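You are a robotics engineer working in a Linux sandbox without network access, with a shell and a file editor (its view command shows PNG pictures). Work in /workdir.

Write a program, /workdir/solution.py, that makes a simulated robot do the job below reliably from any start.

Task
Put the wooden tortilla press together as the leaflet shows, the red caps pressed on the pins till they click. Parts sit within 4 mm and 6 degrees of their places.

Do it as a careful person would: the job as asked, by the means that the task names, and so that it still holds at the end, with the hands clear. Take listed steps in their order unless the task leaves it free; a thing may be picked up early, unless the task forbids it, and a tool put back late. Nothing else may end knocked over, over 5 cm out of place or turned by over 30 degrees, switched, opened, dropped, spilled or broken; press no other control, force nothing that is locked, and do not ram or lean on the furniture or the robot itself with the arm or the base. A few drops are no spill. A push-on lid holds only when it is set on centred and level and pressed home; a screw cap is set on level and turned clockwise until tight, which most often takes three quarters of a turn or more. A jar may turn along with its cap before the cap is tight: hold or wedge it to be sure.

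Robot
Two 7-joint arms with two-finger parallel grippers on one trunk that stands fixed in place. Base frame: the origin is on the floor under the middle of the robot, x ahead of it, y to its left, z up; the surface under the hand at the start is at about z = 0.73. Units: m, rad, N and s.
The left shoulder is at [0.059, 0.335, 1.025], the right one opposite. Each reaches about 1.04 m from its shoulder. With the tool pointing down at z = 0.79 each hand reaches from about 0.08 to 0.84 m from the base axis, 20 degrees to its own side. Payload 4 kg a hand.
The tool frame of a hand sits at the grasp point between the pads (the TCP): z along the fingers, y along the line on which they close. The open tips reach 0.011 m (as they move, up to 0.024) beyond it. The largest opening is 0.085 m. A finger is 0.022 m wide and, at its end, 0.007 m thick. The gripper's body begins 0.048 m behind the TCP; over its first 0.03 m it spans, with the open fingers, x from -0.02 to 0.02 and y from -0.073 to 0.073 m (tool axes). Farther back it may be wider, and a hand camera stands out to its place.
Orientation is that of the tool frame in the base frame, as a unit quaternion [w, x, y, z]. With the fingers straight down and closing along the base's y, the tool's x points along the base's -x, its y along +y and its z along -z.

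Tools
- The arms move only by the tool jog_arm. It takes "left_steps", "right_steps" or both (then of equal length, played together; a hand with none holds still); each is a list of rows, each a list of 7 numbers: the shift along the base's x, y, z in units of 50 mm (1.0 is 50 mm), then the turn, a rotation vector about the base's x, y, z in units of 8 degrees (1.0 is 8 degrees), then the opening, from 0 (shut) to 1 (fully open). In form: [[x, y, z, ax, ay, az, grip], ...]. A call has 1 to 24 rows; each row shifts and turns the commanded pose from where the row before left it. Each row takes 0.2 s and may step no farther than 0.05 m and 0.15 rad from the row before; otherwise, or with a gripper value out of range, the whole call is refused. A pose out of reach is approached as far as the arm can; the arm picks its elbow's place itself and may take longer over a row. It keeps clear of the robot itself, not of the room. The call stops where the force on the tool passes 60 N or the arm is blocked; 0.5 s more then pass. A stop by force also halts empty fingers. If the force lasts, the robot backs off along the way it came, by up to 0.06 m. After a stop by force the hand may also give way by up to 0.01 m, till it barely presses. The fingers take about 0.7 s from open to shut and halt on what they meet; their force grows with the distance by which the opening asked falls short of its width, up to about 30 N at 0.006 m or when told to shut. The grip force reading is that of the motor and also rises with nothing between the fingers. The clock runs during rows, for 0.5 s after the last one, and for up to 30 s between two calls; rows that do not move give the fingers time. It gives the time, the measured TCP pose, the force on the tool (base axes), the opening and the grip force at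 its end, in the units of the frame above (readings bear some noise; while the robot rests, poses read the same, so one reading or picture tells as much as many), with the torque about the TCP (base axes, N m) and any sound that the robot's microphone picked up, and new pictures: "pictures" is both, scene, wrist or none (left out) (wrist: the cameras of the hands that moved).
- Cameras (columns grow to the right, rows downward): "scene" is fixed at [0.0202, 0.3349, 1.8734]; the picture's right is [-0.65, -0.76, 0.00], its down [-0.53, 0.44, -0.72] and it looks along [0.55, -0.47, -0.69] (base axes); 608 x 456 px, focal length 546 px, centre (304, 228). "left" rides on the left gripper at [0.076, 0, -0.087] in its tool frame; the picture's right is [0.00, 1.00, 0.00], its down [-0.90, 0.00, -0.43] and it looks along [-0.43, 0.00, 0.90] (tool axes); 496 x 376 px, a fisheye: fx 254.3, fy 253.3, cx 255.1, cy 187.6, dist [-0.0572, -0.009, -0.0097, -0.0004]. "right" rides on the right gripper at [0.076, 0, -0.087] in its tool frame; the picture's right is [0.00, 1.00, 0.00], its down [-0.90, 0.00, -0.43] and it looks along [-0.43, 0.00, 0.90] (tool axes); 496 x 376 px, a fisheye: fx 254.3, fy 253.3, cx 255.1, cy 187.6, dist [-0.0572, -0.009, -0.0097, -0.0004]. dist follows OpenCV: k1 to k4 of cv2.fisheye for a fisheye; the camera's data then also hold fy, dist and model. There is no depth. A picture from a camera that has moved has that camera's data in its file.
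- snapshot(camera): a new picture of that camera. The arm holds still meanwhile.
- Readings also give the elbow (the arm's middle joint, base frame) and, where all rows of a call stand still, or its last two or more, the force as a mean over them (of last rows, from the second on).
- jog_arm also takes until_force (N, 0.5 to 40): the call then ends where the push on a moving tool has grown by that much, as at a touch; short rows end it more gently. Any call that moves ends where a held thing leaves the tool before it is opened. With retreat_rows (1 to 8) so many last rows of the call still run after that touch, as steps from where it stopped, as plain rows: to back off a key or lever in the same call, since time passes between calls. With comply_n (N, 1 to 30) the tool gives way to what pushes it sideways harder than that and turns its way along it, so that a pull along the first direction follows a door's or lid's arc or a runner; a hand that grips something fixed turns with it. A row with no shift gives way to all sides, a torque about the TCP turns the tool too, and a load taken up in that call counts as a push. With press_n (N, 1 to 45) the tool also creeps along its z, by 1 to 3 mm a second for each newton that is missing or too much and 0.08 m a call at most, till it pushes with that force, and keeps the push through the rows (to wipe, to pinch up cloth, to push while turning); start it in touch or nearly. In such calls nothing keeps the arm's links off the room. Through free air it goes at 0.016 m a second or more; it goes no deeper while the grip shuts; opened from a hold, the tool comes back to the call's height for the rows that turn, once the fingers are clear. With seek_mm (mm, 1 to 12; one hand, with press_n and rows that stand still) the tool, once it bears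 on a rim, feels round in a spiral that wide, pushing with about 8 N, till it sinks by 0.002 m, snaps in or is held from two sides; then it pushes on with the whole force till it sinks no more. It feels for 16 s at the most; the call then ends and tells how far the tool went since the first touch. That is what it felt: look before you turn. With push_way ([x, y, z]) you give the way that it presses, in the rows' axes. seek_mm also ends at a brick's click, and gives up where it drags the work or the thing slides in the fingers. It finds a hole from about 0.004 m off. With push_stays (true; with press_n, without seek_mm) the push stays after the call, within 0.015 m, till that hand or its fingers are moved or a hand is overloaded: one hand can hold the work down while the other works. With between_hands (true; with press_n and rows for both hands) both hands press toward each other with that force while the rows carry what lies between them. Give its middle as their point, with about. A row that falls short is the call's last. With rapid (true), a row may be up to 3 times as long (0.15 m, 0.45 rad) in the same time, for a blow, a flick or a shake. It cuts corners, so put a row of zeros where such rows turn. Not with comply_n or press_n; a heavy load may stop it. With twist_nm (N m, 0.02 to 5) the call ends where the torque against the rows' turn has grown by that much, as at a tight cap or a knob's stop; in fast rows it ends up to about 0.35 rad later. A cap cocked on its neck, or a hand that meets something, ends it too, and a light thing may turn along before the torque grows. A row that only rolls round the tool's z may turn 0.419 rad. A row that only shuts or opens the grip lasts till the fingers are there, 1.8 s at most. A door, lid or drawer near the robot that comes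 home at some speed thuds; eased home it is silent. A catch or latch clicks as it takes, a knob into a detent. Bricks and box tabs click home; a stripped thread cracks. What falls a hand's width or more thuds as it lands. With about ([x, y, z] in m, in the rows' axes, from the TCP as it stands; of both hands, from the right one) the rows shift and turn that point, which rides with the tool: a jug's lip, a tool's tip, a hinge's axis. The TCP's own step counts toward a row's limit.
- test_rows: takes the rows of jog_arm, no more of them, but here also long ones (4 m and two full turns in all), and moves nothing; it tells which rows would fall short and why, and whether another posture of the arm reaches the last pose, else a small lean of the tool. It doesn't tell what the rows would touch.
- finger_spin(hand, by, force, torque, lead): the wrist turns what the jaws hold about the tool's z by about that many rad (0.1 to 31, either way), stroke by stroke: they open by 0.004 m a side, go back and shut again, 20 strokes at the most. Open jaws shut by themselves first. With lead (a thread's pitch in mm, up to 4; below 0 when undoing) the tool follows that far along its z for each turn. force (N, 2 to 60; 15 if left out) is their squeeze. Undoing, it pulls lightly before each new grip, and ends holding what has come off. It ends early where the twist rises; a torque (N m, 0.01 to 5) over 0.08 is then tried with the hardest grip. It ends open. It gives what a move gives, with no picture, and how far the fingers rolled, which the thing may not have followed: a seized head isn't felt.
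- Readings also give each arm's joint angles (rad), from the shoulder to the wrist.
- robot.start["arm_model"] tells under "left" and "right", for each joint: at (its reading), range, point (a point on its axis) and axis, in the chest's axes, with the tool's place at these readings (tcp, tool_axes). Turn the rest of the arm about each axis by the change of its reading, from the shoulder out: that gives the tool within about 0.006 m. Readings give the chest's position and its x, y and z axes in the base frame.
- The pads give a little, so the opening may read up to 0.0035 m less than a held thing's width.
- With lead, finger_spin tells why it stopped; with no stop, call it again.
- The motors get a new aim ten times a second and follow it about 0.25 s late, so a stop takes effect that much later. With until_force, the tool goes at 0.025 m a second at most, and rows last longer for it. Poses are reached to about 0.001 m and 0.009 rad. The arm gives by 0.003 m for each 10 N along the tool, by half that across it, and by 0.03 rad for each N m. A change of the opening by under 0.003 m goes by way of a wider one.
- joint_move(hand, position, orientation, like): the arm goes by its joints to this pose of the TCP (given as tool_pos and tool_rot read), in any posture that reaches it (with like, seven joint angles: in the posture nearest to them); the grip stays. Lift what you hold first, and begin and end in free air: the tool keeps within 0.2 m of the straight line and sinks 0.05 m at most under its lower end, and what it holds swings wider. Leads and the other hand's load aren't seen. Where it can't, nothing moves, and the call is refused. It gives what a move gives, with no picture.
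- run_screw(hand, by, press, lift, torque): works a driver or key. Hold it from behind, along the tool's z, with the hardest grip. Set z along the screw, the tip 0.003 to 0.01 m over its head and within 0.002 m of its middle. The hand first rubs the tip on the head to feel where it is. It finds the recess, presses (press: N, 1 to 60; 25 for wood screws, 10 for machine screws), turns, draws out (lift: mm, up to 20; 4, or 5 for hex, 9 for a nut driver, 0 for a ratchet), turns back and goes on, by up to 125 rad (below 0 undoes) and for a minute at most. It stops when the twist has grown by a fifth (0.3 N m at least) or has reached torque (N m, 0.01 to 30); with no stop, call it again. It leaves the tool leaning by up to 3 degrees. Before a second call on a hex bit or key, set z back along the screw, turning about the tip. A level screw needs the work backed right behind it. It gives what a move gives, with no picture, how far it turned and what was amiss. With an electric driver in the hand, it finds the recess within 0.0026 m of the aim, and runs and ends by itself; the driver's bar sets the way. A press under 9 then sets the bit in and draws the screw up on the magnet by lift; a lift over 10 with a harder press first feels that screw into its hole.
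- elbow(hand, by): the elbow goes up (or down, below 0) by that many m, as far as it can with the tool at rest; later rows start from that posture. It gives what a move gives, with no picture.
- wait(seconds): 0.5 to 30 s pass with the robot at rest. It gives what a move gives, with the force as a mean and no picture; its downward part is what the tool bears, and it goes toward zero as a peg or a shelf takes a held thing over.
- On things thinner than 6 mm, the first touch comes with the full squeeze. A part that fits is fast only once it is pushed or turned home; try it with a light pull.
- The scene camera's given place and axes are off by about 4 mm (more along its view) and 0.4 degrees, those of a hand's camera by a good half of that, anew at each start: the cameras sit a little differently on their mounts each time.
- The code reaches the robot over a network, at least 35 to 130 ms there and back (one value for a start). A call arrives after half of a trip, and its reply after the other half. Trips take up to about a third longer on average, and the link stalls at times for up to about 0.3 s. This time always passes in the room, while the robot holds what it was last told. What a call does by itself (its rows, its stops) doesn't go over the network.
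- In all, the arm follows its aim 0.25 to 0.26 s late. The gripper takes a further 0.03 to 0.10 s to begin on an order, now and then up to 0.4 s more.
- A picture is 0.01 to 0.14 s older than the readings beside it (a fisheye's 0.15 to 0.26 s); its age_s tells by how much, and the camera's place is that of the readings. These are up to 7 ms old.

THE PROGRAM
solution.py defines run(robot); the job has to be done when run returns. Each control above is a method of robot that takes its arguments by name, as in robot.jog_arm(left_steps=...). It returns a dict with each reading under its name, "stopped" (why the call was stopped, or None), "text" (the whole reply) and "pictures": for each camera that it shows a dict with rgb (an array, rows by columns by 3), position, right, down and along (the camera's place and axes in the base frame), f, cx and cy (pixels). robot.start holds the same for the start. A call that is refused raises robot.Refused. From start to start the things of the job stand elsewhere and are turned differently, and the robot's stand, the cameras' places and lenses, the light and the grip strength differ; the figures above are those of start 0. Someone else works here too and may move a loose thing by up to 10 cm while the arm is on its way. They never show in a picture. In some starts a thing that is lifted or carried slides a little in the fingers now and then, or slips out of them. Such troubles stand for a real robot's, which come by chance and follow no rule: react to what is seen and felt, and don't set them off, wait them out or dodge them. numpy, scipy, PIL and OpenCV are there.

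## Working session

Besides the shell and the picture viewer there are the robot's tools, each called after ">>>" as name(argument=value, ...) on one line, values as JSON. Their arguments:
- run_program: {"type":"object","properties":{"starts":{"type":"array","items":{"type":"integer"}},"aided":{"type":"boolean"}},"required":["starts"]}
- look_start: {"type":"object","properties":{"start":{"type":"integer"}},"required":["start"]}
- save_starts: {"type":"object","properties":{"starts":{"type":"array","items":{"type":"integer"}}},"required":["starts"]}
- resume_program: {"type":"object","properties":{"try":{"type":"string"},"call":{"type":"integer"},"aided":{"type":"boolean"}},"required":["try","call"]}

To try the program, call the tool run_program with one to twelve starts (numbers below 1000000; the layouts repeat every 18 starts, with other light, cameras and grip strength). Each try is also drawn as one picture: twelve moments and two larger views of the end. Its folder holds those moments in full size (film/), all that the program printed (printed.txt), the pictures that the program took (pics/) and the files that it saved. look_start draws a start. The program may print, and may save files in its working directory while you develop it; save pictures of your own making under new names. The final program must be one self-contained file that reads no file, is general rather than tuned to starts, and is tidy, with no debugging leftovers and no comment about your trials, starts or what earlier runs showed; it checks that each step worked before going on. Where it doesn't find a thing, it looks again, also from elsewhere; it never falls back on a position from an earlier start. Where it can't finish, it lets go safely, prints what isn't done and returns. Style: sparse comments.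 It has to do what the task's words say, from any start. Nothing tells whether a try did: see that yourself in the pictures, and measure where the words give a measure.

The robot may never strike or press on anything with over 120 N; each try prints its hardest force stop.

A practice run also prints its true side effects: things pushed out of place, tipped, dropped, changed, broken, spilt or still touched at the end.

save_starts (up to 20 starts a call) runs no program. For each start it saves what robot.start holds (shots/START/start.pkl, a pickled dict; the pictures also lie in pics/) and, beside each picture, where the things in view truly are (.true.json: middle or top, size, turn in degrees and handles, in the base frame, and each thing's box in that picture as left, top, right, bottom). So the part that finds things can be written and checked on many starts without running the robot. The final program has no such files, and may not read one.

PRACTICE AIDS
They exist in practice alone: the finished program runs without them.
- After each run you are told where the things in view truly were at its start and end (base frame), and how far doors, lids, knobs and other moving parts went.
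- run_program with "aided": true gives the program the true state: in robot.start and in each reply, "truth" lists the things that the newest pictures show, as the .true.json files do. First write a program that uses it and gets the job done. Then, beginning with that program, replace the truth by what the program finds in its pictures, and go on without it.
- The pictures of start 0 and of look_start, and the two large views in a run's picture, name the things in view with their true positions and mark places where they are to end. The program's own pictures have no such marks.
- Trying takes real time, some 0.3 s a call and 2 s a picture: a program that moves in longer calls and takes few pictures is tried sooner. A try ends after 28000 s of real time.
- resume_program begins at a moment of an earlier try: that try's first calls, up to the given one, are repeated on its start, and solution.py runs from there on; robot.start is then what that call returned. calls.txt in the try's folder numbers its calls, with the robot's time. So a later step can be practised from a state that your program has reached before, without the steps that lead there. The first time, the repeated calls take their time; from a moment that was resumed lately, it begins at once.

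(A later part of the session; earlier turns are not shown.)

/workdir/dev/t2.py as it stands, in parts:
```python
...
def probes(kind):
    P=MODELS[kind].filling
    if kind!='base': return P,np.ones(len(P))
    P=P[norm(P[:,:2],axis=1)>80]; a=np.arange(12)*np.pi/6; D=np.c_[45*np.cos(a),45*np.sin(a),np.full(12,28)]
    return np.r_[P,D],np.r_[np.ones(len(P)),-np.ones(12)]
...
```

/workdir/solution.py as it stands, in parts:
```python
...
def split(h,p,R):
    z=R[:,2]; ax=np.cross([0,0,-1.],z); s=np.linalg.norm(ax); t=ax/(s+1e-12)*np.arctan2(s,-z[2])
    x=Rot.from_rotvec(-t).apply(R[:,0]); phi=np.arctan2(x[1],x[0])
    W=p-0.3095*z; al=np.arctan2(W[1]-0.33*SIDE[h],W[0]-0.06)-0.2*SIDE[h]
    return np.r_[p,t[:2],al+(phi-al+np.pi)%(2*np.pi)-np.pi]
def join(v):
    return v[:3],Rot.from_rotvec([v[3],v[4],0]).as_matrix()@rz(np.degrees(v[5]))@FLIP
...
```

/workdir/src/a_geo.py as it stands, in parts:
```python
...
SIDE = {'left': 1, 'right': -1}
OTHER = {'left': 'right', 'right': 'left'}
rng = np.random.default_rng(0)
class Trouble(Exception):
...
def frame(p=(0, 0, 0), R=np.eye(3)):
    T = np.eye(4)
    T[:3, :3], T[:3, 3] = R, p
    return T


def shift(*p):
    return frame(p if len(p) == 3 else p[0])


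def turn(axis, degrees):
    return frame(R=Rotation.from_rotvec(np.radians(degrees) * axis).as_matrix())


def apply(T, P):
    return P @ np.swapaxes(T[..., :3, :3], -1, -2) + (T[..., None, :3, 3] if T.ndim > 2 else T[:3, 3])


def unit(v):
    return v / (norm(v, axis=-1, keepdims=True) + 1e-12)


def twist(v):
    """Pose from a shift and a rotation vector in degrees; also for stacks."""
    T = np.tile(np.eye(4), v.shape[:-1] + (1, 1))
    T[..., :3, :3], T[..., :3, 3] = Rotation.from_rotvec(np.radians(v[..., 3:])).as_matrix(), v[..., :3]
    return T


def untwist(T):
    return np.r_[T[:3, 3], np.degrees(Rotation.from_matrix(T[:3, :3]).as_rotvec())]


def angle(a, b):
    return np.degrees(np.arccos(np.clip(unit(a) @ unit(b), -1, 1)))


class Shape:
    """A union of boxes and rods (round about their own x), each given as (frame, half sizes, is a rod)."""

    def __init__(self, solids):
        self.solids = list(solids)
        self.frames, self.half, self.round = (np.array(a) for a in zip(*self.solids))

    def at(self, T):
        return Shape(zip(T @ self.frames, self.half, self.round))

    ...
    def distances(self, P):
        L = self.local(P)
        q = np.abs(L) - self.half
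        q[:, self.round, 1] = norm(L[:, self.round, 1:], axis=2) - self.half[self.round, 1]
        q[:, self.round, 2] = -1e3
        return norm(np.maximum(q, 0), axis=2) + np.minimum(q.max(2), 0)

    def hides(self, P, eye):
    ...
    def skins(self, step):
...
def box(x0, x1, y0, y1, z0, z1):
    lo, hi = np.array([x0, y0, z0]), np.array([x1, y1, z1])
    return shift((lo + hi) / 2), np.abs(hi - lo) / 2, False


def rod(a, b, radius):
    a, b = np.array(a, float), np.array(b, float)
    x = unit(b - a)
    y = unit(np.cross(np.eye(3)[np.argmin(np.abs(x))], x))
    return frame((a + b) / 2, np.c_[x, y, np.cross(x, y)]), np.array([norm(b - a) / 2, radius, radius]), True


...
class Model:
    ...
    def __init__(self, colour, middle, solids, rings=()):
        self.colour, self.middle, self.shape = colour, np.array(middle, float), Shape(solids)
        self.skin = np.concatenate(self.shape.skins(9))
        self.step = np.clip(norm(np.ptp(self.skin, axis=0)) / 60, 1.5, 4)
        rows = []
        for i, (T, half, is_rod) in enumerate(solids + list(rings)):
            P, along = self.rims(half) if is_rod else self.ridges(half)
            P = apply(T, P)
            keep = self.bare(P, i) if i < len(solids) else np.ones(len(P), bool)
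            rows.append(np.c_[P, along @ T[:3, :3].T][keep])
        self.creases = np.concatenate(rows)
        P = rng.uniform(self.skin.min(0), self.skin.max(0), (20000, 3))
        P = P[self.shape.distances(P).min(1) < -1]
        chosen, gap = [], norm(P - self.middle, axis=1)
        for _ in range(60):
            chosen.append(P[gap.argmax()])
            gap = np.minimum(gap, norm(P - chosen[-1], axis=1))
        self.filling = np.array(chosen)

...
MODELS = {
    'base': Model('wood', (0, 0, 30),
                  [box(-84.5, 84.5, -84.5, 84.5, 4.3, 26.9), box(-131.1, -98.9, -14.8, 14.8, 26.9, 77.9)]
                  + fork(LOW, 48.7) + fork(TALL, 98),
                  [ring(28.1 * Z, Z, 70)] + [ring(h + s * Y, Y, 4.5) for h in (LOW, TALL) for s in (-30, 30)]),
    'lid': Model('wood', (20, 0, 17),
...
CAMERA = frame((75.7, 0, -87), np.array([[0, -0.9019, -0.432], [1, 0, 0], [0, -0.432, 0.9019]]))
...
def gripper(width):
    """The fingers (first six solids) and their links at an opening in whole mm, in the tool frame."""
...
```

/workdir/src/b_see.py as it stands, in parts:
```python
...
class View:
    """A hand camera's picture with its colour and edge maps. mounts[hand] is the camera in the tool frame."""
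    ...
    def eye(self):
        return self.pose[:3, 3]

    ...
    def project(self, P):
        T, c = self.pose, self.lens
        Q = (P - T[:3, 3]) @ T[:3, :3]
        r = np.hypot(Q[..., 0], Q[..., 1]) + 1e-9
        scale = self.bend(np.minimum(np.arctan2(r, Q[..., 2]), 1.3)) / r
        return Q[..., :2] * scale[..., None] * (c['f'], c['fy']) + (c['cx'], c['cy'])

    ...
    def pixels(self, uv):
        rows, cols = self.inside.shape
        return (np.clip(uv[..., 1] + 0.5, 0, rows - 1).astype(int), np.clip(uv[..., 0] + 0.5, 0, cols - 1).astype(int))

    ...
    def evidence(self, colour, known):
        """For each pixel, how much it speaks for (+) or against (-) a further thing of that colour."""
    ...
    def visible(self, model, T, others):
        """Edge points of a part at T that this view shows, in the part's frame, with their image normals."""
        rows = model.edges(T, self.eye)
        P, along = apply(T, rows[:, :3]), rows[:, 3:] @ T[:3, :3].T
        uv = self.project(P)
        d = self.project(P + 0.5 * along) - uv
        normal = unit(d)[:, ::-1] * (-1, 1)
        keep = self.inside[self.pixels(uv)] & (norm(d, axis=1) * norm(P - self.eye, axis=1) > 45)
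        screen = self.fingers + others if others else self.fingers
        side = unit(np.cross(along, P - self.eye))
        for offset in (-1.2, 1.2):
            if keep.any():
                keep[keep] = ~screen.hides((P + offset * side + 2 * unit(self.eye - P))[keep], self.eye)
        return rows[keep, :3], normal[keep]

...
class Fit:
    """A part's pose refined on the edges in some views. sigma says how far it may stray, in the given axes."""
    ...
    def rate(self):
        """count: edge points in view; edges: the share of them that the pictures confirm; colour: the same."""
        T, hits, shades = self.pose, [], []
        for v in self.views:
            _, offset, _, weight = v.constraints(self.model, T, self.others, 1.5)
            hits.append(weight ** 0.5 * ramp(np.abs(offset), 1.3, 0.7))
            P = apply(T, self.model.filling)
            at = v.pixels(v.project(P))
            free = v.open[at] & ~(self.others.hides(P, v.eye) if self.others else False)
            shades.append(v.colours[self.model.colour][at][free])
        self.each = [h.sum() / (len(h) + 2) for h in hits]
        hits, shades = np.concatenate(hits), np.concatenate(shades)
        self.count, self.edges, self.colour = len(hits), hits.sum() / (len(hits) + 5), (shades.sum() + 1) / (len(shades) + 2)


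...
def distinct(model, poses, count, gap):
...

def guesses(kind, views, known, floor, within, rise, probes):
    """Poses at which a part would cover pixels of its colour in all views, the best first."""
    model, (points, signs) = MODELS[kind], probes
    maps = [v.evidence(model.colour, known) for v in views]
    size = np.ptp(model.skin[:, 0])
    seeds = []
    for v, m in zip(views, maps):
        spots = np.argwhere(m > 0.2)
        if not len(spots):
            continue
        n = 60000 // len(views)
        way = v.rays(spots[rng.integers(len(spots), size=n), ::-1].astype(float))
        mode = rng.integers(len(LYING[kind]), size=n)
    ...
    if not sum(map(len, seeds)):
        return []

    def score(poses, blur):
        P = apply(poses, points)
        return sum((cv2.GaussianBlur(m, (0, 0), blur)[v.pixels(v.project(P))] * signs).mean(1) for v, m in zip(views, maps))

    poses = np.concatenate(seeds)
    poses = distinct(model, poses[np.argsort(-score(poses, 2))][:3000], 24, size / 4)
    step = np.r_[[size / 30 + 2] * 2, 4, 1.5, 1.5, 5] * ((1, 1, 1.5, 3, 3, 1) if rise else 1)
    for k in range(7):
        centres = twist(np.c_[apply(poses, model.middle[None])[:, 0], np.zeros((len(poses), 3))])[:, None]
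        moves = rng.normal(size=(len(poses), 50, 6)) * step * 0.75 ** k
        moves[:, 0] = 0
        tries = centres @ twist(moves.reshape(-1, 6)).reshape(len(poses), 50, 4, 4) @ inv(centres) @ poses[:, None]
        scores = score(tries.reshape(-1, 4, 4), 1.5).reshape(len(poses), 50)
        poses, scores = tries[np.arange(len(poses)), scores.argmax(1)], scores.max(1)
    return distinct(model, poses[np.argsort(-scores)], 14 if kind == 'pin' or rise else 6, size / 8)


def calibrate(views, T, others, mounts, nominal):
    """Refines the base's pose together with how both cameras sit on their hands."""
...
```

View /workdir/pics/m0.png

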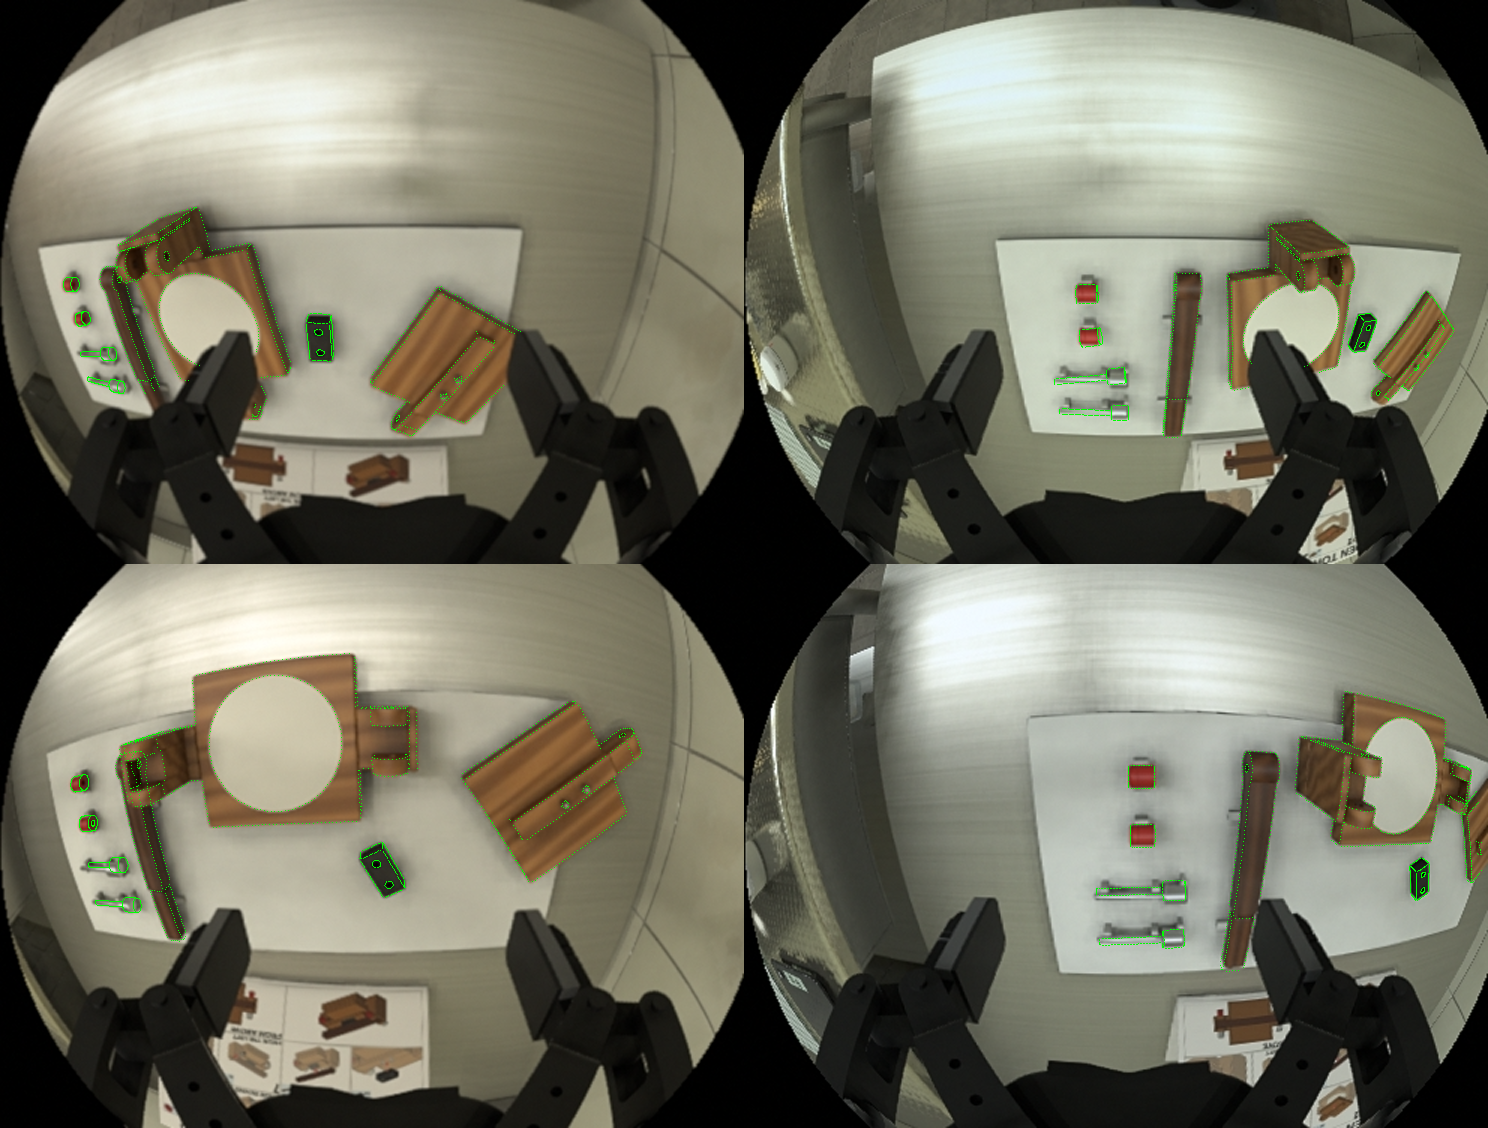

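```bash
cd /workdir/src; python - <<'EOF'
import re
s=open('b_see.py').read()
s=s.replace("""            free = v.open[at] & ~(self.others.hides(P, v.eye) if self.others else False)
            shades.append(v.colours[self.model.colour][at][free])""","""            shades.append(v.colours[self.model.colour][at][v.open[at] & ~self.others.hides(P, v.eye)])""")
s=s.replace("        screen = self.fingers + others if others else self.fingers\n","        screen = self.fingers + others\n")
s=s.replace('''def guesses(kind, views, known, floor, within, rise, probes):
    """Poses at which a part would cover pixels of its colour in all views, the best first."""
    model, (points, signs) = MODELS[kind], probes
    maps = [v.evidence(model.colour, known) for v in views]
''','''def probes(kind, bare):
    """Points that should show the part's colour (+) and points that should not (-)."""
    model = MODELS[kind]
    circle = np.array([(np.cos(a), np.sin(a), 0) for a in np.arange(12) * np.pi / 6])
    if kind == 'base':
        off = 45 * circle[:12 * bare] + 28 * Z
    else:
        size = np.ptp(model.skin, axis=0)
        off = (model.skin.min(0) + size / 2) + circle / np.abs(circle).max(1, keepdims=True) * (size / 2 + 20)
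    return np.r_[model.filling, off], np.r_[np.ones(len(model.filling)), -np.ones(len(off))]


def guesses(kind, views, known, floor, within, rise, bare=True):
    """Poses at which a part would cover pixels of its colour in all views, the best first."""
    model, (points, signs) = MODELS[kind], probes(kind, bare)
    maps = [cv2.GaussianBlur(v.evidence(model.colour, known), (0, 0), 1.3) for v in views]
''')
s=s.replace('''    def score(poses, blur):
        P = apply(poses, points)
        return sum((cv2.GaussianBlur(m, (0, 0), blur)[v.pixels(v.project(P))] * signs).mean(1) for v, m in zip(views, maps))
''','''    def score(poses, every=1):
        P = apply(poses, points[::every]).astype(np.float32)
        return sum(m[v.pixels(v.project(P))] @ signs[::every] for v, m in zip(views, maps))
''').replace("score(poses, 2))][:3000]","score(poses, 3))][:2000]").replace("score(tries.reshape(-1, 4, 4), 1.5)","score(tries.reshape(-1, 4, 4))")
s=s.replace("""    poses = distinct(model, poses[np.argsort(-score(poses, 3))][:2000], 24, size / 4)""","""    poses = poses[np.argsort(-score(poses, 3))[:2000]]
    poses = distinct(model, poses[np.argsort(-score(poses))], 24, size / 4)""")
open('b_see.py','w').write(s)
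s=open('a_geo.py').read()
s=s.replace("""        self.frames, self.half, self.round = (np.array(a) for a in zip(*self.solids))""","""        self.frames = np.array([s[0] for s in self.solids]).reshape(-1, 4, 4)
        self.half = np.array([s[1] for s in self.solids]).reshape(-1, 3)
        self.round = np.array([s[2] for s in self.solids], bool)""").replace("def __init__(self, solids):\n        self.solids","def __init__(self, solids=()):\n        self.solids")
s=s.replace("""        P = P[self.shape.distances(P).min(1) < -1]
""","""        P = P[self.shape.distances(P).min(1) < -1]
        for T, half, _ in rings:
            if half[1] > 20:
                P = P[norm(P[:, :2] - T[:2, 3], axis=1) > half[1] + 10]
""")
open('a_geo.py','w').write(s)
EOF
cat > c_arm.py <<'EOF'
# ---------------------------------------------------------------- moving

UPPER, FORE, HAND = 420.8, 314.3, 309.5
DOWN = turn(X, 180)


def shoulder(hand):
    return np.array([60, 330 * SIDE[hand], 1025.0])


def posture(hand, T):
    """Joint angles, elbow and wrist that reach a tool pose with the elbow up; None if it is too far."""
    top, wrist = shoulder(hand), T[:3, 3] - HAND * T[:3, 2]
    span = norm(wrist - top)
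    if not 250 < span < UPPER + FORE:
        return None
    way = (wrist - top) / span
    along = (UPPER ** 2 + span ** 2 - FORE ** 2) / (2 * span)
    elbow = top + along * way + np.sqrt(UPPER ** 2 - along ** 2) * unit(Z - way * way[2])
    R, q = np.eye(3), []
    for link in ((elbow - top) / UPPER, (wrist - elbow) / FORE, T[:3, 2]):
        x, y, z = link @ R
        a, b = np.arctan2(y, x), np.arccos(np.clip(z, -1, 1))
        ca, sa, cb, sb = np.cos(a), np.sin(a), np.cos(b), np.sin(b)
        R = R @ np.array([[ca * cb, -sa, ca * sb], [sa * cb, ca, sa * sb], [-sb, 0, cb]])
        q += [a, b]
    x, y, _ = -T[:3, 0] @ R
    return np.array(q + [np.arctan2(y, x)]), elbow, wrist


def strain(hand, T):
    """How awkward a tool pose is; infinite if the arm cannot work there."""
    found = posture(hand, T)
    if found is None:
        return np.inf
    q = found[0]
    if not (0.45 < q[3] < 2.3 and 0.35 < q[5] < 1.92 and abs(q[6]) < 2.85 and abs(q[4]) < 1.9):
        return np.inf
    return 2 * max(0.8 - q[3], 0) + max(abs(q[6]) - 2.4, 0) + max(0.7 - q[5], 0) + (angle(T[:3, 2], -Z) / 45) ** 2


@lru_cache(None)
def hand_balls(width):
    """The hand with its camera and wrist as rows of (x, y, z, radius) in the tool frame."""
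    solids = gripper(width).solids
    groups = ((Shape(solids[0:6:3]), 5, 0), (Shape(solids[1:6:3]), 10, 1), (Shape(solids[2:6:3] + solids[6:]), 22, 3))
    balls = [np.c_[P, np.full(len(P), r)] for shape, step, r in groups for P in shape.skins(step)]
    return np.concatenate(balls + [[(0, 0, -z, 48) for z in range(120, 340, 30)], [(72, 0, -105, 32), (55, 0, -140, 38)]])


def arm_shape(hand, T, width, elbow=None):
    wrist = T[:3, 3] - HAND * T[:3, 2]
    elbow = posture(hand, T)[1] if elbow is None else elbow
    bulk = Shape([rod(-90 * Z, -360 * Z, 58), box(30, 110, -35, 35, -175, -80)])
    return (gripper(width) + bulk).at(T) + Shape([rod(shoulder(hand), elbow, 65), rod(elbow, wrist, 62)])


def between(A, B, long_way=False):
    """The poses from A to B as a function of the share done, and the way's length in full rows."""
    def parts(T):
        axis = np.cross(-Z, T[:3, 2])
        lean = unit(axis) * angle(-Z, T[:3, 2])
        x = T[:3, 0] @ twist(np.r_[0, 0, 0, lean])[:3, :3]
        return np.r_[T[:3, 3], lean[:2], np.degrees(np.arctan2(x[1], x[0]))]

    a = parts(A)
    d = parts(B) - a
    d[5] = (d[5] + 180) % 360 - 180
    d[5] -= 360 * np.sign(d[5]) * long_way

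    def pose_at(s):
        v = a + s * d
        return twist(np.r_[v[:5], 0]) @ turn(Z, v[5]) @ DOWN

    return pose_at, max(norm(d[:3]) / 45, norm(d[3:]) / 6.5)


class Arms:
    def __init__(self, robot):
        self.robot, self.now, self.heard = robot, robot.start, ''
        self.aim = {h: self.pose(h) for h in SIDE}
        self.grip = {h: min(self.width(h), 85) for h in SIDE}
        self.load = dict.fromkeys(SIDE)
        self.nominal = {h: inv(self.pose(h)) @ self.camera(robot.start['pictures'][h]) for h in SIDE}
        self.mounts = dict(self.nominal)

    @staticmethod
    def camera(picture):
        R = np.array([picture['right'], picture['down'], picture['along']]).T
        return frame(1000 * np.array(picture['position']), Rotation.from_matrix(R).as_matrix())

    def pose(self, hand):
        w, x, y, z = self.now[hand + '_tool_rot']
        return frame(1000 * np.array(self.now[hand + '_tool_pos']), Rotation.from_quat([x, y, z, w]).as_matrix())

    def width(self, hand):
        return int(np.clip(round(1000 * self.now[hand + '_grip_width']), 0, 85))

    def force(self, hand):
        return np.array(self.now[hand + '_wrist_force'])

    def elbow(self, hand):
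        return 1000 * np.array(self.now[hand + '_elbow'])

    def shape(self, hand):
        return arm_shape(hand, self.pose(hand), self.width(hand), self.elbow(hand))

    def view(self, hand, picture=None):
        picture = picture or self.robot.snapshot(camera=hand)['pictures'][hand]
        tool = frame(self.pose(hand)[:3, 3], self.camera(picture)[:3, :3] @ self.nominal[hand][:3, :3].T)
        fingers = gripper(self.width(hand)).at(tool) + self.shape(OTHER[hand])
        return View(picture, hand, tool, self.mounts, fingers)

    def play(self, hand, poses, touch=None):
        """Runs up to 24 poses as rows. True if a touch of that many newtons ended them."""
        rows, last = [], self.aim[hand]
        for T in poses:
            rows.append([*map(float, (T[:3, 3] - last[:3, 3]) / 50), *map(float, untwist(T @ inv(last))[3:] / 8),
                         self.grip[hand] / 85])
            last = T
        guard = {'until_force': touch} if touch else {}
        try:
            self.now = self.robot.jog_arm(**{hand + '_steps': rows}, pictures='none', **guard)
        except self.robot.Refused as why:
            raise Trouble(f'a move was refused: {why}')
        self.heard += ' '.join(line for line in self.now['text'].split('\n') if line.startswith('heard'))
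        stopped, error = self.now['stopped'] or '', untwist(inv(last) @ self.pose(hand))
        astray = norm(error[:3]) > 8 or norm(error[3:]) > 4
        # The arm sags a little under a load; going on from near the measured pose makes up for it.
        self.aim[hand] = last @ twist(error * (1 if stopped or astray else 0.6))
        if self.load[hand] and ('left the tool' in stopped or self.width(hand) < self.load[hand] - 5):
            raise Trouble('it slipped out of the fingers')
        if touch and 'as much as was asked' in stopped:
            return True
        if stopped or astray:
            raise Trouble(f'the {hand} arm was held up: {stopped}')
        return False

    def set_grip(self, hand, width):
        self.grip[hand] = width
        if width:
            self.load[hand] = None
        self.play(hand, [self.aim[hand]] * 3)

    def glide(self, hand, goal, long_way=False):
        """A smooth move in free air; long turns are split so that the elbow can be put back up."""
        pose_at, length = between(self.aim[hand], goal, long_way)
        pieces = int(length / 13) + 1
        s = np.linspace(0, 1, int(1.5 * length / pieces) + 4)[1:]
        for k in range(pieces):
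            self.play(hand, [pose_at((k + t) / pieces) for t in s * s * (3 - 2 * s)])
            best = posture(hand, self.pose(hand))
            if best and norm(best[1] - self.elbow(hand)) > 70:
                self.now = self.robot.elbow(hand=hand, by=0.2)

    def settle(self, hand, goal, tries=2):
        for _ in range(tries):
            error = untwist(inv(goal) @ self.pose(hand))
            if norm(error[:3]) < 0.7 and norm(error[3:]) < 0.35:
                return
            self.glide(hand, goal)

    def creep(self, hand, goal, touch, stride=100):
        """A slow straight move, corrected after every stride, that ends at a touch."""
        pose_at, _ = between(self.aim[hand], goal)
        length = norm(goal[:3, 3] - self.aim[hand][:3, 3])
        pieces = int(length / stride) + 1
        rows = min(int(length / pieces / 4) + 2, 24)
        for k in range(pieces):
            leg, _ = between(self.aim[hand], pose_at((k + 1) / pieces))
            if self.play(hand, [leg((i + 1) / rows) for i in range(rows)], touch):
                return True
        return False


EOF
cat > d_job.py <<'EOF'
# ---------------------------------------------------------------- the work place

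ANYWHERE = np.array([[280, -480], [920, 660]])
LOOK_FROM = {'base': 300, 'lid': 260, 'lever': 290, 'saddle': 200, 'pin': 200, 'cap': 190}
PARTS = ('base', 'lid', 'lever', 'saddle', 'cap 1', 'cap 2', 'pin 1', 'pin 2')


def cradle(x0, x1, inner, outer, top):
    return [box(x0, x1, s * inner, s * outer, -20, top) for s in (-1, 1)]


RESTS = {'cap': Shape(cradle(5, 19, 11.5, 15.5, -4)),
         'pin': Shape(cradle(-22.5, -17.5, 11.5, 15.5, -4) + cradle(4.5, 12.5, 4.5, 8.5, -1) + cradle(54, 62, 4.5, 8.5, -1))}


def kind_of(name):
    return name.split()[0]


def model_of(name):
    return MODELS[kind_of(name)]


def leeway(name, flat=False):
    """How far a fit may move a part; with flat, only as it would slide on what it lies on."""
    spin = np.degrees(8 / np.ptp(model_of(name).skin[:, 0]))
    return (3, 3, 0.1, 0.03, 0.03, spin) if flat else (3, 3, 3, 0.7 * spin, 0.7 * spin, spin)


def upright(name, T):
    """The same pose, with the symmetric parts rolled so that their z is as far up as it can be."""
    if kind_of(name) in ('pin', 'cap'):
        y = unit(np.cross(Z + 1e-6 * X, T[:3, 0]))
        return frame(T[:3, 3], np.c_[T[:3, 0], y, np.cross(T[:3, 0], y)])
    return T @ turn(X, 180) if kind_of(name) in ('saddle', 'lever') and T[2, 2] < 0 else T


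def convincing(fit):
    return fit.count >= 20 and fit.edges > 0.55 and fit.colour > 0.35


class Bench:
    """Knows where the parts are, finds them again, and moves the hands among them."""

    def __init__(self, robot):
        self.arms = Arms(robot)
        self.at, self.joined, self.rests, self.busy = {}, set(), {}, set()
        self.floor, self.bounds = 742.0, np.array([0, -480, 480.0])

    def middle(self, name):
        return apply(self.at[name], model_of(name).middle)

    def parts(self, *without):
        return sum((model_of(n).shape.at(T) for n, T in self.at.items() if n not in without), Shape())

    def obstacles(self, *without):
        return sum(self.rests.values(), self.parts(*without))

    def note(self, name, T):
        if name == 'base' and name in self.at:
            for n in self.joined:
                self.at[n] = T @ inv(self.at[name]) @ self.at[n]
        self.at[name] = upright(name, T)
        self.allow(self.middle(name))
        self.allow(apply(T, model_of(name).skin).max(0) - (55, 100, 0))

    def allow(self, p):
        """The hands keep near the parts: the leaflet, a wall and a counter stand round about."""
        far, right, left = self.bounds
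        self.bounds = np.array([max(far, p[0] + 115), min(right, p[1] - 250), max(left, p[1] + 200)])

    def room(self, hand, T, width, around, load=None):
        """The least gap between the arm (and the points of its load) and everything else."""
        found = posture(hand, T)
        if found is None:
            return -np.inf
        balls = hand_balls(width)
        links = np.r_[np.linspace(shoulder(hand), found[1], 6)[2:], np.linspace(found[1], found[2], 6)[1:]]
        P = np.r_[links, apply(T, balls[:, :3] if load is None else np.r_[balls[:, :3], load])]
        r = np.zeros(len(P))
        r[:len(links) + len(balls)] = np.r_[np.full(len(links), 50), balls[:, 3]]
        far, right, left = self.bounds
        height = P[:, 2] - self.floor
        gap = np.min([height, far + 0.45 * height + 3 * np.maximum(height - 270, 0) - P[:, 0] + 30,
                      P[:, 1] - right + 30, left + 30 - P[:, 1]], 0)
        return (np.minimum(gap, around.distances(P).min(1, initial=1e3)) - r).min()

    def route(self, hand, goal, around, load, margin):
        """The lowest clear way to a pose, as a list of (pose, turn the long way)."""
        start, width = self.arms.aim[hand], self.arms.width(hand)
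        ends = [min(margin, self.room(hand, T, width, around, load) - 2) for T in (start, goal)]

        def lifted(T, z, back):
            T = shift(max(z - T[2, 3], 0) * Z + back * unit((shoulder(hand) - T[:3, 3]) * (1, 1, 0))) @ T
            out = T[:3, 3] - HAND * T[:3, 2] - shoulder(hand)
            return shift(-unit(out) * max(norm(out) - 708, 0)) @ T

        def clear(A, B, long_way, need):
            pose_at, length = between(A, B, long_way)
            poses = [pose_at(s) for s in np.linspace(0, 1, int(1.5 * length) + 3)]
            postures = [posture(hand, T) for T in poses]
            if None in postures:
                return False
            q = np.array([p[0] for p in postures])
            return (np.abs(np.diff(q, axis=0)).max() < 1.5 and q[:, 5].max() < 2
                    and all(self.room(hand, T, width, around, load) >= need for T in poses[1:-1]))

        if clear(start, goal, False, min(ends) if between(start, goal)[1] < 2 else margin):
            return [(goal, False)]
        low = min(start[2, 3], goal[2, 3])
        for back, rise in itertools.product((0, 130, 260), (0, 20, 40, 65, 95, 130, 180, 250)):
            A, B = lifted(start, low + rise, back), lifted(goal, low + rise, back)
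            for long_way in (False, True):
                if clear(A, B, long_way, margin) and clear(start, A, False, ends[0]) and clear(B, goal, False, ends[1]):
                    return [(A, False), (B, long_way), (goal, False)]
        return None

    def way(self, hand, goal, held=None, hold=None):
        load = None if held is None else apply(hold, model_of(held).skin)
        around = self.obstacles(held) + self.arms.shape(OTHER[hand])
        return self.route(hand, goal, around, load, 25 if held is None else 10)

    def travel(self, hand, goal, held=None, hold=None):
        legs = self.way(hand, goal, held, hold)
        if legs is None and OTHER[hand] not in self.busy:
            self.park(OTHER[hand])
            legs = self.way(hand, goal, held, hold)
        if legs is None:
            raise Trouble(f'the {hand} hand has no clear way')
        for T, long_way in legs:
            if between(self.arms.aim[hand], T, long_way)[1] > 0.04:
                self.arms.glide(hand, T, long_way)

    def park(self, hand):
        spot = shift(400, 330 * SIDE[hand], 1030)
        now = self.arms.aim[hand]
        options = [spot @ turn(Z, a) @ DOWN for a in range(-120, 121, 30)]
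        self.busy.add(hand)
        try:
            self.travel(hand, min(options, key=lambda T: angle(T[:3, 0], now[:3, 0])))
        finally:
            self.busy.discard(hand)

    def make_room(self, hand, poses, width):
        other = OTHER[hand]
        if other not in self.busy and min(self.room(hand, T, width, self.arms.shape(other)) for T in poses) < 25:
            self.park(other)

    def vantage(self, points, distance, hands=SIDE, wish=None, screen=Shape(), keep_off=Shape()):
        """The best (hand, pose) from which to see the points. wish(direction to the eye, pose) adds a cost."""
        target, options = points.mean(0), []
        self.allow(target - 60 * X)
        sight = unit(CAMERA[:3, :3] @ (0, -0.2, 1))
        leans = [np.zeros(3)] + [a * turn(Z, b)[:3, 0] for a in (18, 36, 52) for b in range(0, 360, 45)]
        for lean, spin in itertools.product(leans, range(0, 360, 30)):
            T = twist(np.r_[0, 0, 0, lean]) @ turn(Z, spin) @ DOWN
            back = -T[:3, :3] @ sight
            T[:3, 3] = target + distance * back - T[:3, :3] @ CAMERA[:3, 3]
            for hand in hands:
                cost = 0.5 * strain(hand, T)
                if cost < np.inf and hand not in self.busy:
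                    now = self.arms.aim[hand]
                    roll = abs(posture(hand, T)[0][6] - SIDE[hand] * self.arms.now[hand + '_joint angles'][6])
                    cost += 0.25 * roll + norm(T[:3, 3] - now[:3, 3]) / 600 + (wish(back, T) if wish else 0)
                    options.append((cost, hand, T))
        best = (np.inf, None, None)
        for cost, hand, T in sorted(options, key=lambda o: o[0]):
            if cost > best[0]:
                break
            around = self.obstacles() + keep_off + (self.arms.shape(OTHER[hand]) if OTHER[hand] in self.busy else Shape())
            cost += 4 * screen.hides(points, apply(T, CAMERA[:3, 3])).mean()
            if cost < best[0] and self.room(hand, T, self.arms.width(hand), around) > 28:
                best = (cost, hand, T)
        return best[1:]

    def look(self, points, distance, **wishes):
        for farther in (1, 1.25, 1.6):
            hand, T = self.vantage(points, distance * farther, **wishes)
            if hand:
                self.make_room(hand, [T], self.arms.width(hand))
                self.travel(hand, T)
                return self.arms.view(hand)
        raise Trouble('no camera can get a view')

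    def look_round(self, points, distance, count=2, seen=(), screen=Shape()):
        """Views of the points from clearly different sides."""
        views = list(seen)
        for _ in range(count):
            sides = [v.eye - points.mean(0) for v in views]
            jitter = unit(rng.normal(size=3))
            views.append(self.look(points, distance, screen=screen, wish=lambda back, T: 0.3 * back @ jitter + sum(
                max(50 - angle(back, s), 0) / 12 for s in sides)))
        return views

    def look_at(self, name, count=2, seen=()):
        points = apply(self.at[name], model_of(name).filling[:24])
        return self.look_round(points, LOOK_FROM[kind_of(name)], count, seen, self.parts(name, *self.riders(name)))

    def riders(self, name):
        return self.joined if name == 'base' else ()

    def fit(self, name, views, T=None, flat=False):
        T = self.at[name] if T is None else T
        others = self.parts(name, *self.riders(name))
        for n in self.riders(name):
            others += model_of(n).shape.at(T @ inv(self.at[name]) @ self.at[n])
        fit = Fit(model_of(name), T, views, others, leeway(name, flat))
        log('fit', name, fit, flat)  #D
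        return fit

    def search(self, name, views, near=None, rise=0):
        """The most convincing pose of a part anywhere in the views, or near a place; else None."""
        known = [(model_of(n), T) for n, T in self.at.items() if n != name and n not in self.riders(name)]
        others = self.parts(name, *self.riders(name))

        def within(P):
            ok = ((P[:, :2] > ANYWHERE[0]) & (P[:, :2] < ANYWHERE[1])).all(1)
            return ok if near is None else ok & (norm(P[:, :2] - near[:2], axis=1) < 170)

        def free(T):
            return (others.distances(apply(T, model_of(name).filling)).min(1, initial=1e3) < -2).mean() < 0.1

        poses = guesses(kind_of(name), views, known, self.floor, within, rise, 'lid' not in self.joined)
        fits = [self.fit(name, views, T) for T in poses if free(T)]
        fits = [f for f in fits if f.count >= 20 and free(f.pose)]
        if not fits:
            return None
        best = max(fits, key=lambda f: f.edges + 0.4 * f.colour)
        best = max(best, self.fit(name, views, best.pose), key=lambda f: f.edges)
        log('search', name, best, len(fits))  #D
        return best.pose if best.edges > 0.42 and best.colour > 0.35 else None

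    def scan(self):
        """Pairs of views of the table, patch by patch."""
        for x, y in ((600, -180), (600, 60), (600, 320), (430, -220), (430, 250), (720, -260), (720, 250)):
            place = np.array([x, y, self.floor])
            try:
                yield self.look_round(place[None], 330), place
            except Trouble:
                continue

    def confirm(self, name, views=None):
        """Looks at a part where it is thought to be and, failing that, round about in the same views."""
        for _ in range(3):
            views = views or self.look_at(name)
            fit = self.fit(name, views)
            if convincing(fit) and min(fit.each) > 0.35:
                self.note(name, fit.pose)
                return views
            T = self.search(name, views, self.middle(name), 0 if name == 'base' else 90)
            if T is None and len(views) < 3:
                views = self.look_round(self.middle(name)[None], 340, 2)
                T = self.search(name, views, self.middle(name), 0 if name == 'base' else 90)
            if T is None:
                return None
            self.note(name, T)
            views = None
        return None

    def locate(self, name, views=None):
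        """Finds a part's pose from two fresh views, searching the whole table if need be."""
        if name in self.at and (views := self.confirm(name, views)):
            return views
        for seen, place in self.scan():
            T = self.search(name, seen, place, 0 if name == 'base' else 60)
            if T is not None:
                self.note(name, T)
                if views := self.confirm(name):
                    return views
        if name != 'base':
            self.at.pop(name, None)
        raise Trouble(f'the {kind_of(name)} is nowhere to be seen')

    def survey(self):
        """Finds the base, calibrates both cameras on it, and gets a first idea of the other parts."""
        arms = self.arms
        first = [arms.view(h, arms.robot.start['pictures'][h]) for h in SIDE]
        for views in itertools.chain([first], (seen for seen, _ in self.scan())):
            T = self.search('base', views)
            if T is not None:
                break
        else:
            raise Trouble('the base is nowhere to be seen')
        self.note('base', T)
        for _ in range(3):
            views = [self.circle(h, a) for h in SIDE for a in -SIDE[h] * np.array([160, 80, 0, -80])]
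            T = self.search('base', views[-3:], self.middle('base'))
            if T is not None:
                self.note('base', T)
            self.note('base', calibrate(views, self.at['base'], Shape(), arms.mounts, arms.nominal))
            fit = self.fit('base', views)
            log('mounts', {h: untwist(inv(CAMERA) @ arms.mounts[h]).round(2).tolist() for h in SIDE})  #D
            if min(fit.each) > 0.5:
                break
            arms.mounts.update(arms.nominal)
        else:
            raise Trouble('the cameras do not agree on the base')
        self.floor = float(self.at['base'][2, 3])
        for name in PARTS[1:]:
            colour, known = model_of(name).colour, [(model_of(n), T) for n, T in self.at.items()]
            hints = [v for v in first + views if colour != 'steel' or v.hand == 'right']
            T = self.search(name, hints[::2] if len(hints) > 6 else hints)
            if T is not None:
                self.note(name, T)

    def circle(self, hand, side):
        """A slanting view of the base with the camera on the given side of the hand."""
        out = turn(Z, side)[:3, 0]
        return self.look(self.middle('base')[None], 300, hands=[hand], wish=lambda back, T: (
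            angle(T[:3, 0] * (1, 1, 0), out) / 25 + angle(back, Z + 0.7 * out) / 15))


EOF
cat > e_run.py <<'EOF'
def run(robot):
    b = Bench(robot)
    b.survey()
    for name in PARTS:
        try:
            b.locate(name)
            log('located', name, b.at[name])
        except Trouble as e:
            log('trouble', e)
EOF
cat > /workdir/dev/devlog.py <<'EOF'


# ---- development wrapper
import pickle as _pk, time as _tm
_STATE = {'truth': None, 'n': 0, 't': 0}
_LOG = None


def _truth(name, T):
    k = name.split()[0]
    c = apply(T, np.array({'base': (0, 0, 55), 'lid': (27, 0, 23), 'saddle': (0, 0, 0), 'lever': (116.5, 0, 0), 'pin': (26, 0, 0), 'cap': (12, 0, 0)}[k], float))
    yaw = np.degrees(np.arctan2(T[1, 0], T[0, 0]))
    s = f'({c[0]:.1f},{c[1]:.1f},{c[2]:.1f}) yaw {yaw:.1f} pitch {np.degrees(np.arcsin(T[2, 0])):.1f} roll {np.degrees(np.arcsin(T[2, 1])):.1f}'
    L = [t for t in _STATE['truth'] or [] if t['name'].split()[-1] == k]
    if L:
        t = min(L, key=lambda t: norm(np.array(t['centre']) * 1e3 - c))
        d = c - np.array(t['centre']) * 1e3
        s += f' ERR({d[0]:.1f},{d[1]:.1f},{d[2]:.1f})'
        if k not in ('pin', 'cap'):
            s += f" {(yaw - t['yaw']) % 180 - 90:.1f} tilt {t['tilt']}"
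    return s


def log(tag, *a):
    global _LOG
    if _LOG is None:
        _LOG = open('log.txt', 'w')
    out = []
    for v in a:
        if isinstance(v, Fit):
            v = f"n{v.count} e{v.edges:.2f} c{v.colour:.2f} each{np.round(v.each, 2).tolist()} " + _truth(a[0], v.pose)
        elif isinstance(v, np.ndarray) and v.shape == (4, 4):
            v = _truth(a[0], v) if isinstance(a[0], str) and a[0].split()[0] in MODELS else np.round(untwist(v), 1).tolist()
        elif isinstance(v, (np.ndarray, float)):
            v = np.round(v, 1).tolist()
        out.append(str(v))
    print(f"{_STATE['n']} {_STATE['t']:.0f}s {tag}", *out, file=_LOG, flush=True)


class _Rec:
    def __init__(self, robot):
        self._r, self.start, self.Refused = robot, robot.start, robot.Refused
        self._f = open('rec.pkl', 'wb')
        self._keep('start', {}, robot.start)

    def _keep(self, name, kw, r):
        _STATE['truth'] = r.get('truth') or _STATE['truth']
        _STATE['t'] = r.get('time', _STATE['t'])
        q = dict(r)
        q['pictures'] = {c: dict(p, rgb=cv2.imencode('.png', p['rgb'])[1]) for c, p in r.get('pictures', {}).items()}
        _pk.dump((name, kw, q), self._f)
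        self._f.flush()

    def __getattr__(self, name):
        def call(**kw):
            r = getattr(self._r, name)(**kw)
            _STATE['n'] += 1
            self._keep(name, kw, r)
            if r.get('stopped') or 'heard' in r.get('text', ''):
                log('!', name, (r.get('stopped') or '')[:90], [l for l in r['text'].split('\n') if l.startswith('heard')])
            return r
        return call


_run = run


def run(robot):
    t0 = _tm.time()
    try:
        _run(_Rec(robot))
    finally:
        log('end', f'real {_tm.time() - t0:.0f}s cpu {_tm.process_time():.0f}s')
EOF
cat > /workdir/dev/build.sh <<'EOF'
#!/bin/bash
# build.sh dev|final
cd /workdir/src
if [ "$1" = final ]; then cat ?_*.py | grep -v '#D$' > ../solution.py; else cat ?_*.py ../dev/devlog.py > ../solution.py; fi
python -m py_compile ../solution.py && wc -l ../solution.py; rm -rf ../__pycache__
EOF
chmod +x /workdir/dev/build.sh; /workdir/dev/build.sh dev
```

```text
1102 ../solution.py
```

>>> run_program(starts=[1,11], aided=true)

```text
start 1: the program ran to its end; ended at 292 s after 105 calls; force stops 0; side effects: none; picture: runs/011_start1/film.png
truly, at the start (base frame, m): wooden press base middle [0.491, 0.09, 0.796], turned 2.0 degrees; wooden press lid middle [0.53, 0.411, 0.765], turned 38.0 degrees; iron saddle middle [0.641, 0.2, 0.752], turned 119.0 degrees; dark press lever middle [0.617, -0.096, 0.762], turned -89.0 degrees; hinge pin middle [0.703, -0.211, 0.762], turned -4.0 degrees; hinge pin middle [0.643, -0.212, 0.762], turned -4.0 degrees; red pin cap middle [0.572, -0.212, 0.762], turned 1.0 degrees; red pin cap middle [0.512, -0.213, 0.762], turned 1.0 degrees; white prep board middle [0.612, 0.049, 0.746], turned -89.0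 degrees; dial middle [0.54, -0.66, 0.948], turned to 0.0 degrees (shut 0.0, open 355.0); kitchen timer middle [0.54, -0.66, 0.917], turned -100.0 degrees
truly, at the end (base frame, m): wooden press base middle [0.491, 0.09, 0.796], turned 2.0 degrees; wooden press lid middle [0.53, 0.411, 0.765], turned 38.0 degrees; iron saddle middle [0.641, 0.2, 0.752], turned 119.0 degrees; dark press lever middle [0.617, -0.096, 0.762], turned -89.0 degrees; hinge pin middle [0.703, -0.211, 0.762], turned -4.0 degrees; hinge pin middle [0.643, -0.212, 0.762], turned -4.0 degrees; red pin cap middle [0.572, -0.212, 0.762], turned 1.0 degrees; red pin cap middle [0.512, -0.213, 0.762], turned 1.0 degrees; press leaflet middle [0.94, 0.055, 0.863], turned -91.0 degrees; white prep board middle [0.612, 0.049, 0.746], turned -89.0 degrees
truly, parts that move: dial turns from 0 (shut) to 355 (open) degrees: 0 at the start, 0 to 0 on the way, 0 at the end

start 11: the program ran to its end; ended at 249 s after 93 calls; force stops 0; side effects: none; picture: runs/011_start11/film.png
truly, at the start (base frame, m): wooden press base middle [0.718, 0.168, 0.797], turned -91.0 degrees; wooden press lid middle [0.735, 0.504, 0.765], turned 150.0 degrees; iron saddle middle [0.591, 0.303, 0.752], turned -157.0 degrees; dark press lever middle [0.718, 0.023, 0.762], turned -91.0 degrees; hinge pin middle [0.8, -0.095, 0.762], turned -6.0 degrees; hinge pin middle [0.74, -0.094, 0.762], turned -6.0 degrees; red pin cap middle [0.669, -0.091, 0.762], turned -1.0 degrees; red pin cap middle [0.609, -0.091, 0.762], turned -1.0 degrees; white prep board middle [0.718, 0.168, 0.746], turned -91.0 degrees; dial middle [0.64, -0.51, 0.948], turned to 0.0 degrees (shut 0.0, open 355.0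); kitchen timer middle [0.64, -0.51, 0.917], turned -100.0 degrees
truly, at the end (base frame, m): wooden press base middle [0.718, 0.168, 0.797], turned -91.0 degrees; wooden press lid middle [0.735, 0.504, 0.765], turned 150.0 degrees; iron saddle middle [0.591, 0.303, 0.752], turned -157.0 degrees; dark press lever middle [0.718, 0.023, 0.762], turned -91.0 degrees; hinge pin middle [0.8, -0.095, 0.762], turned -6.0 degrees; hinge pin middle [0.74, -0.094, 0.762], turned -6.0 degrees; red pin cap middle [0.669, -0.091, 0.762], turned -1.0 degrees; red pin cap middle [0.609, -0.091, 0.762], turned -1.0 degrees; white prep board middle [0.718, 0.168, 0.746], turned -91.0 degrees; press leaflet middle [1.025, 0.145, 0.863], turned -88.0 degrees
truly, parts that move: dial turns from 0 (shut) to 355 (open) degrees: 0 at the start, 0 to 0 on the way, 0 at the end
```

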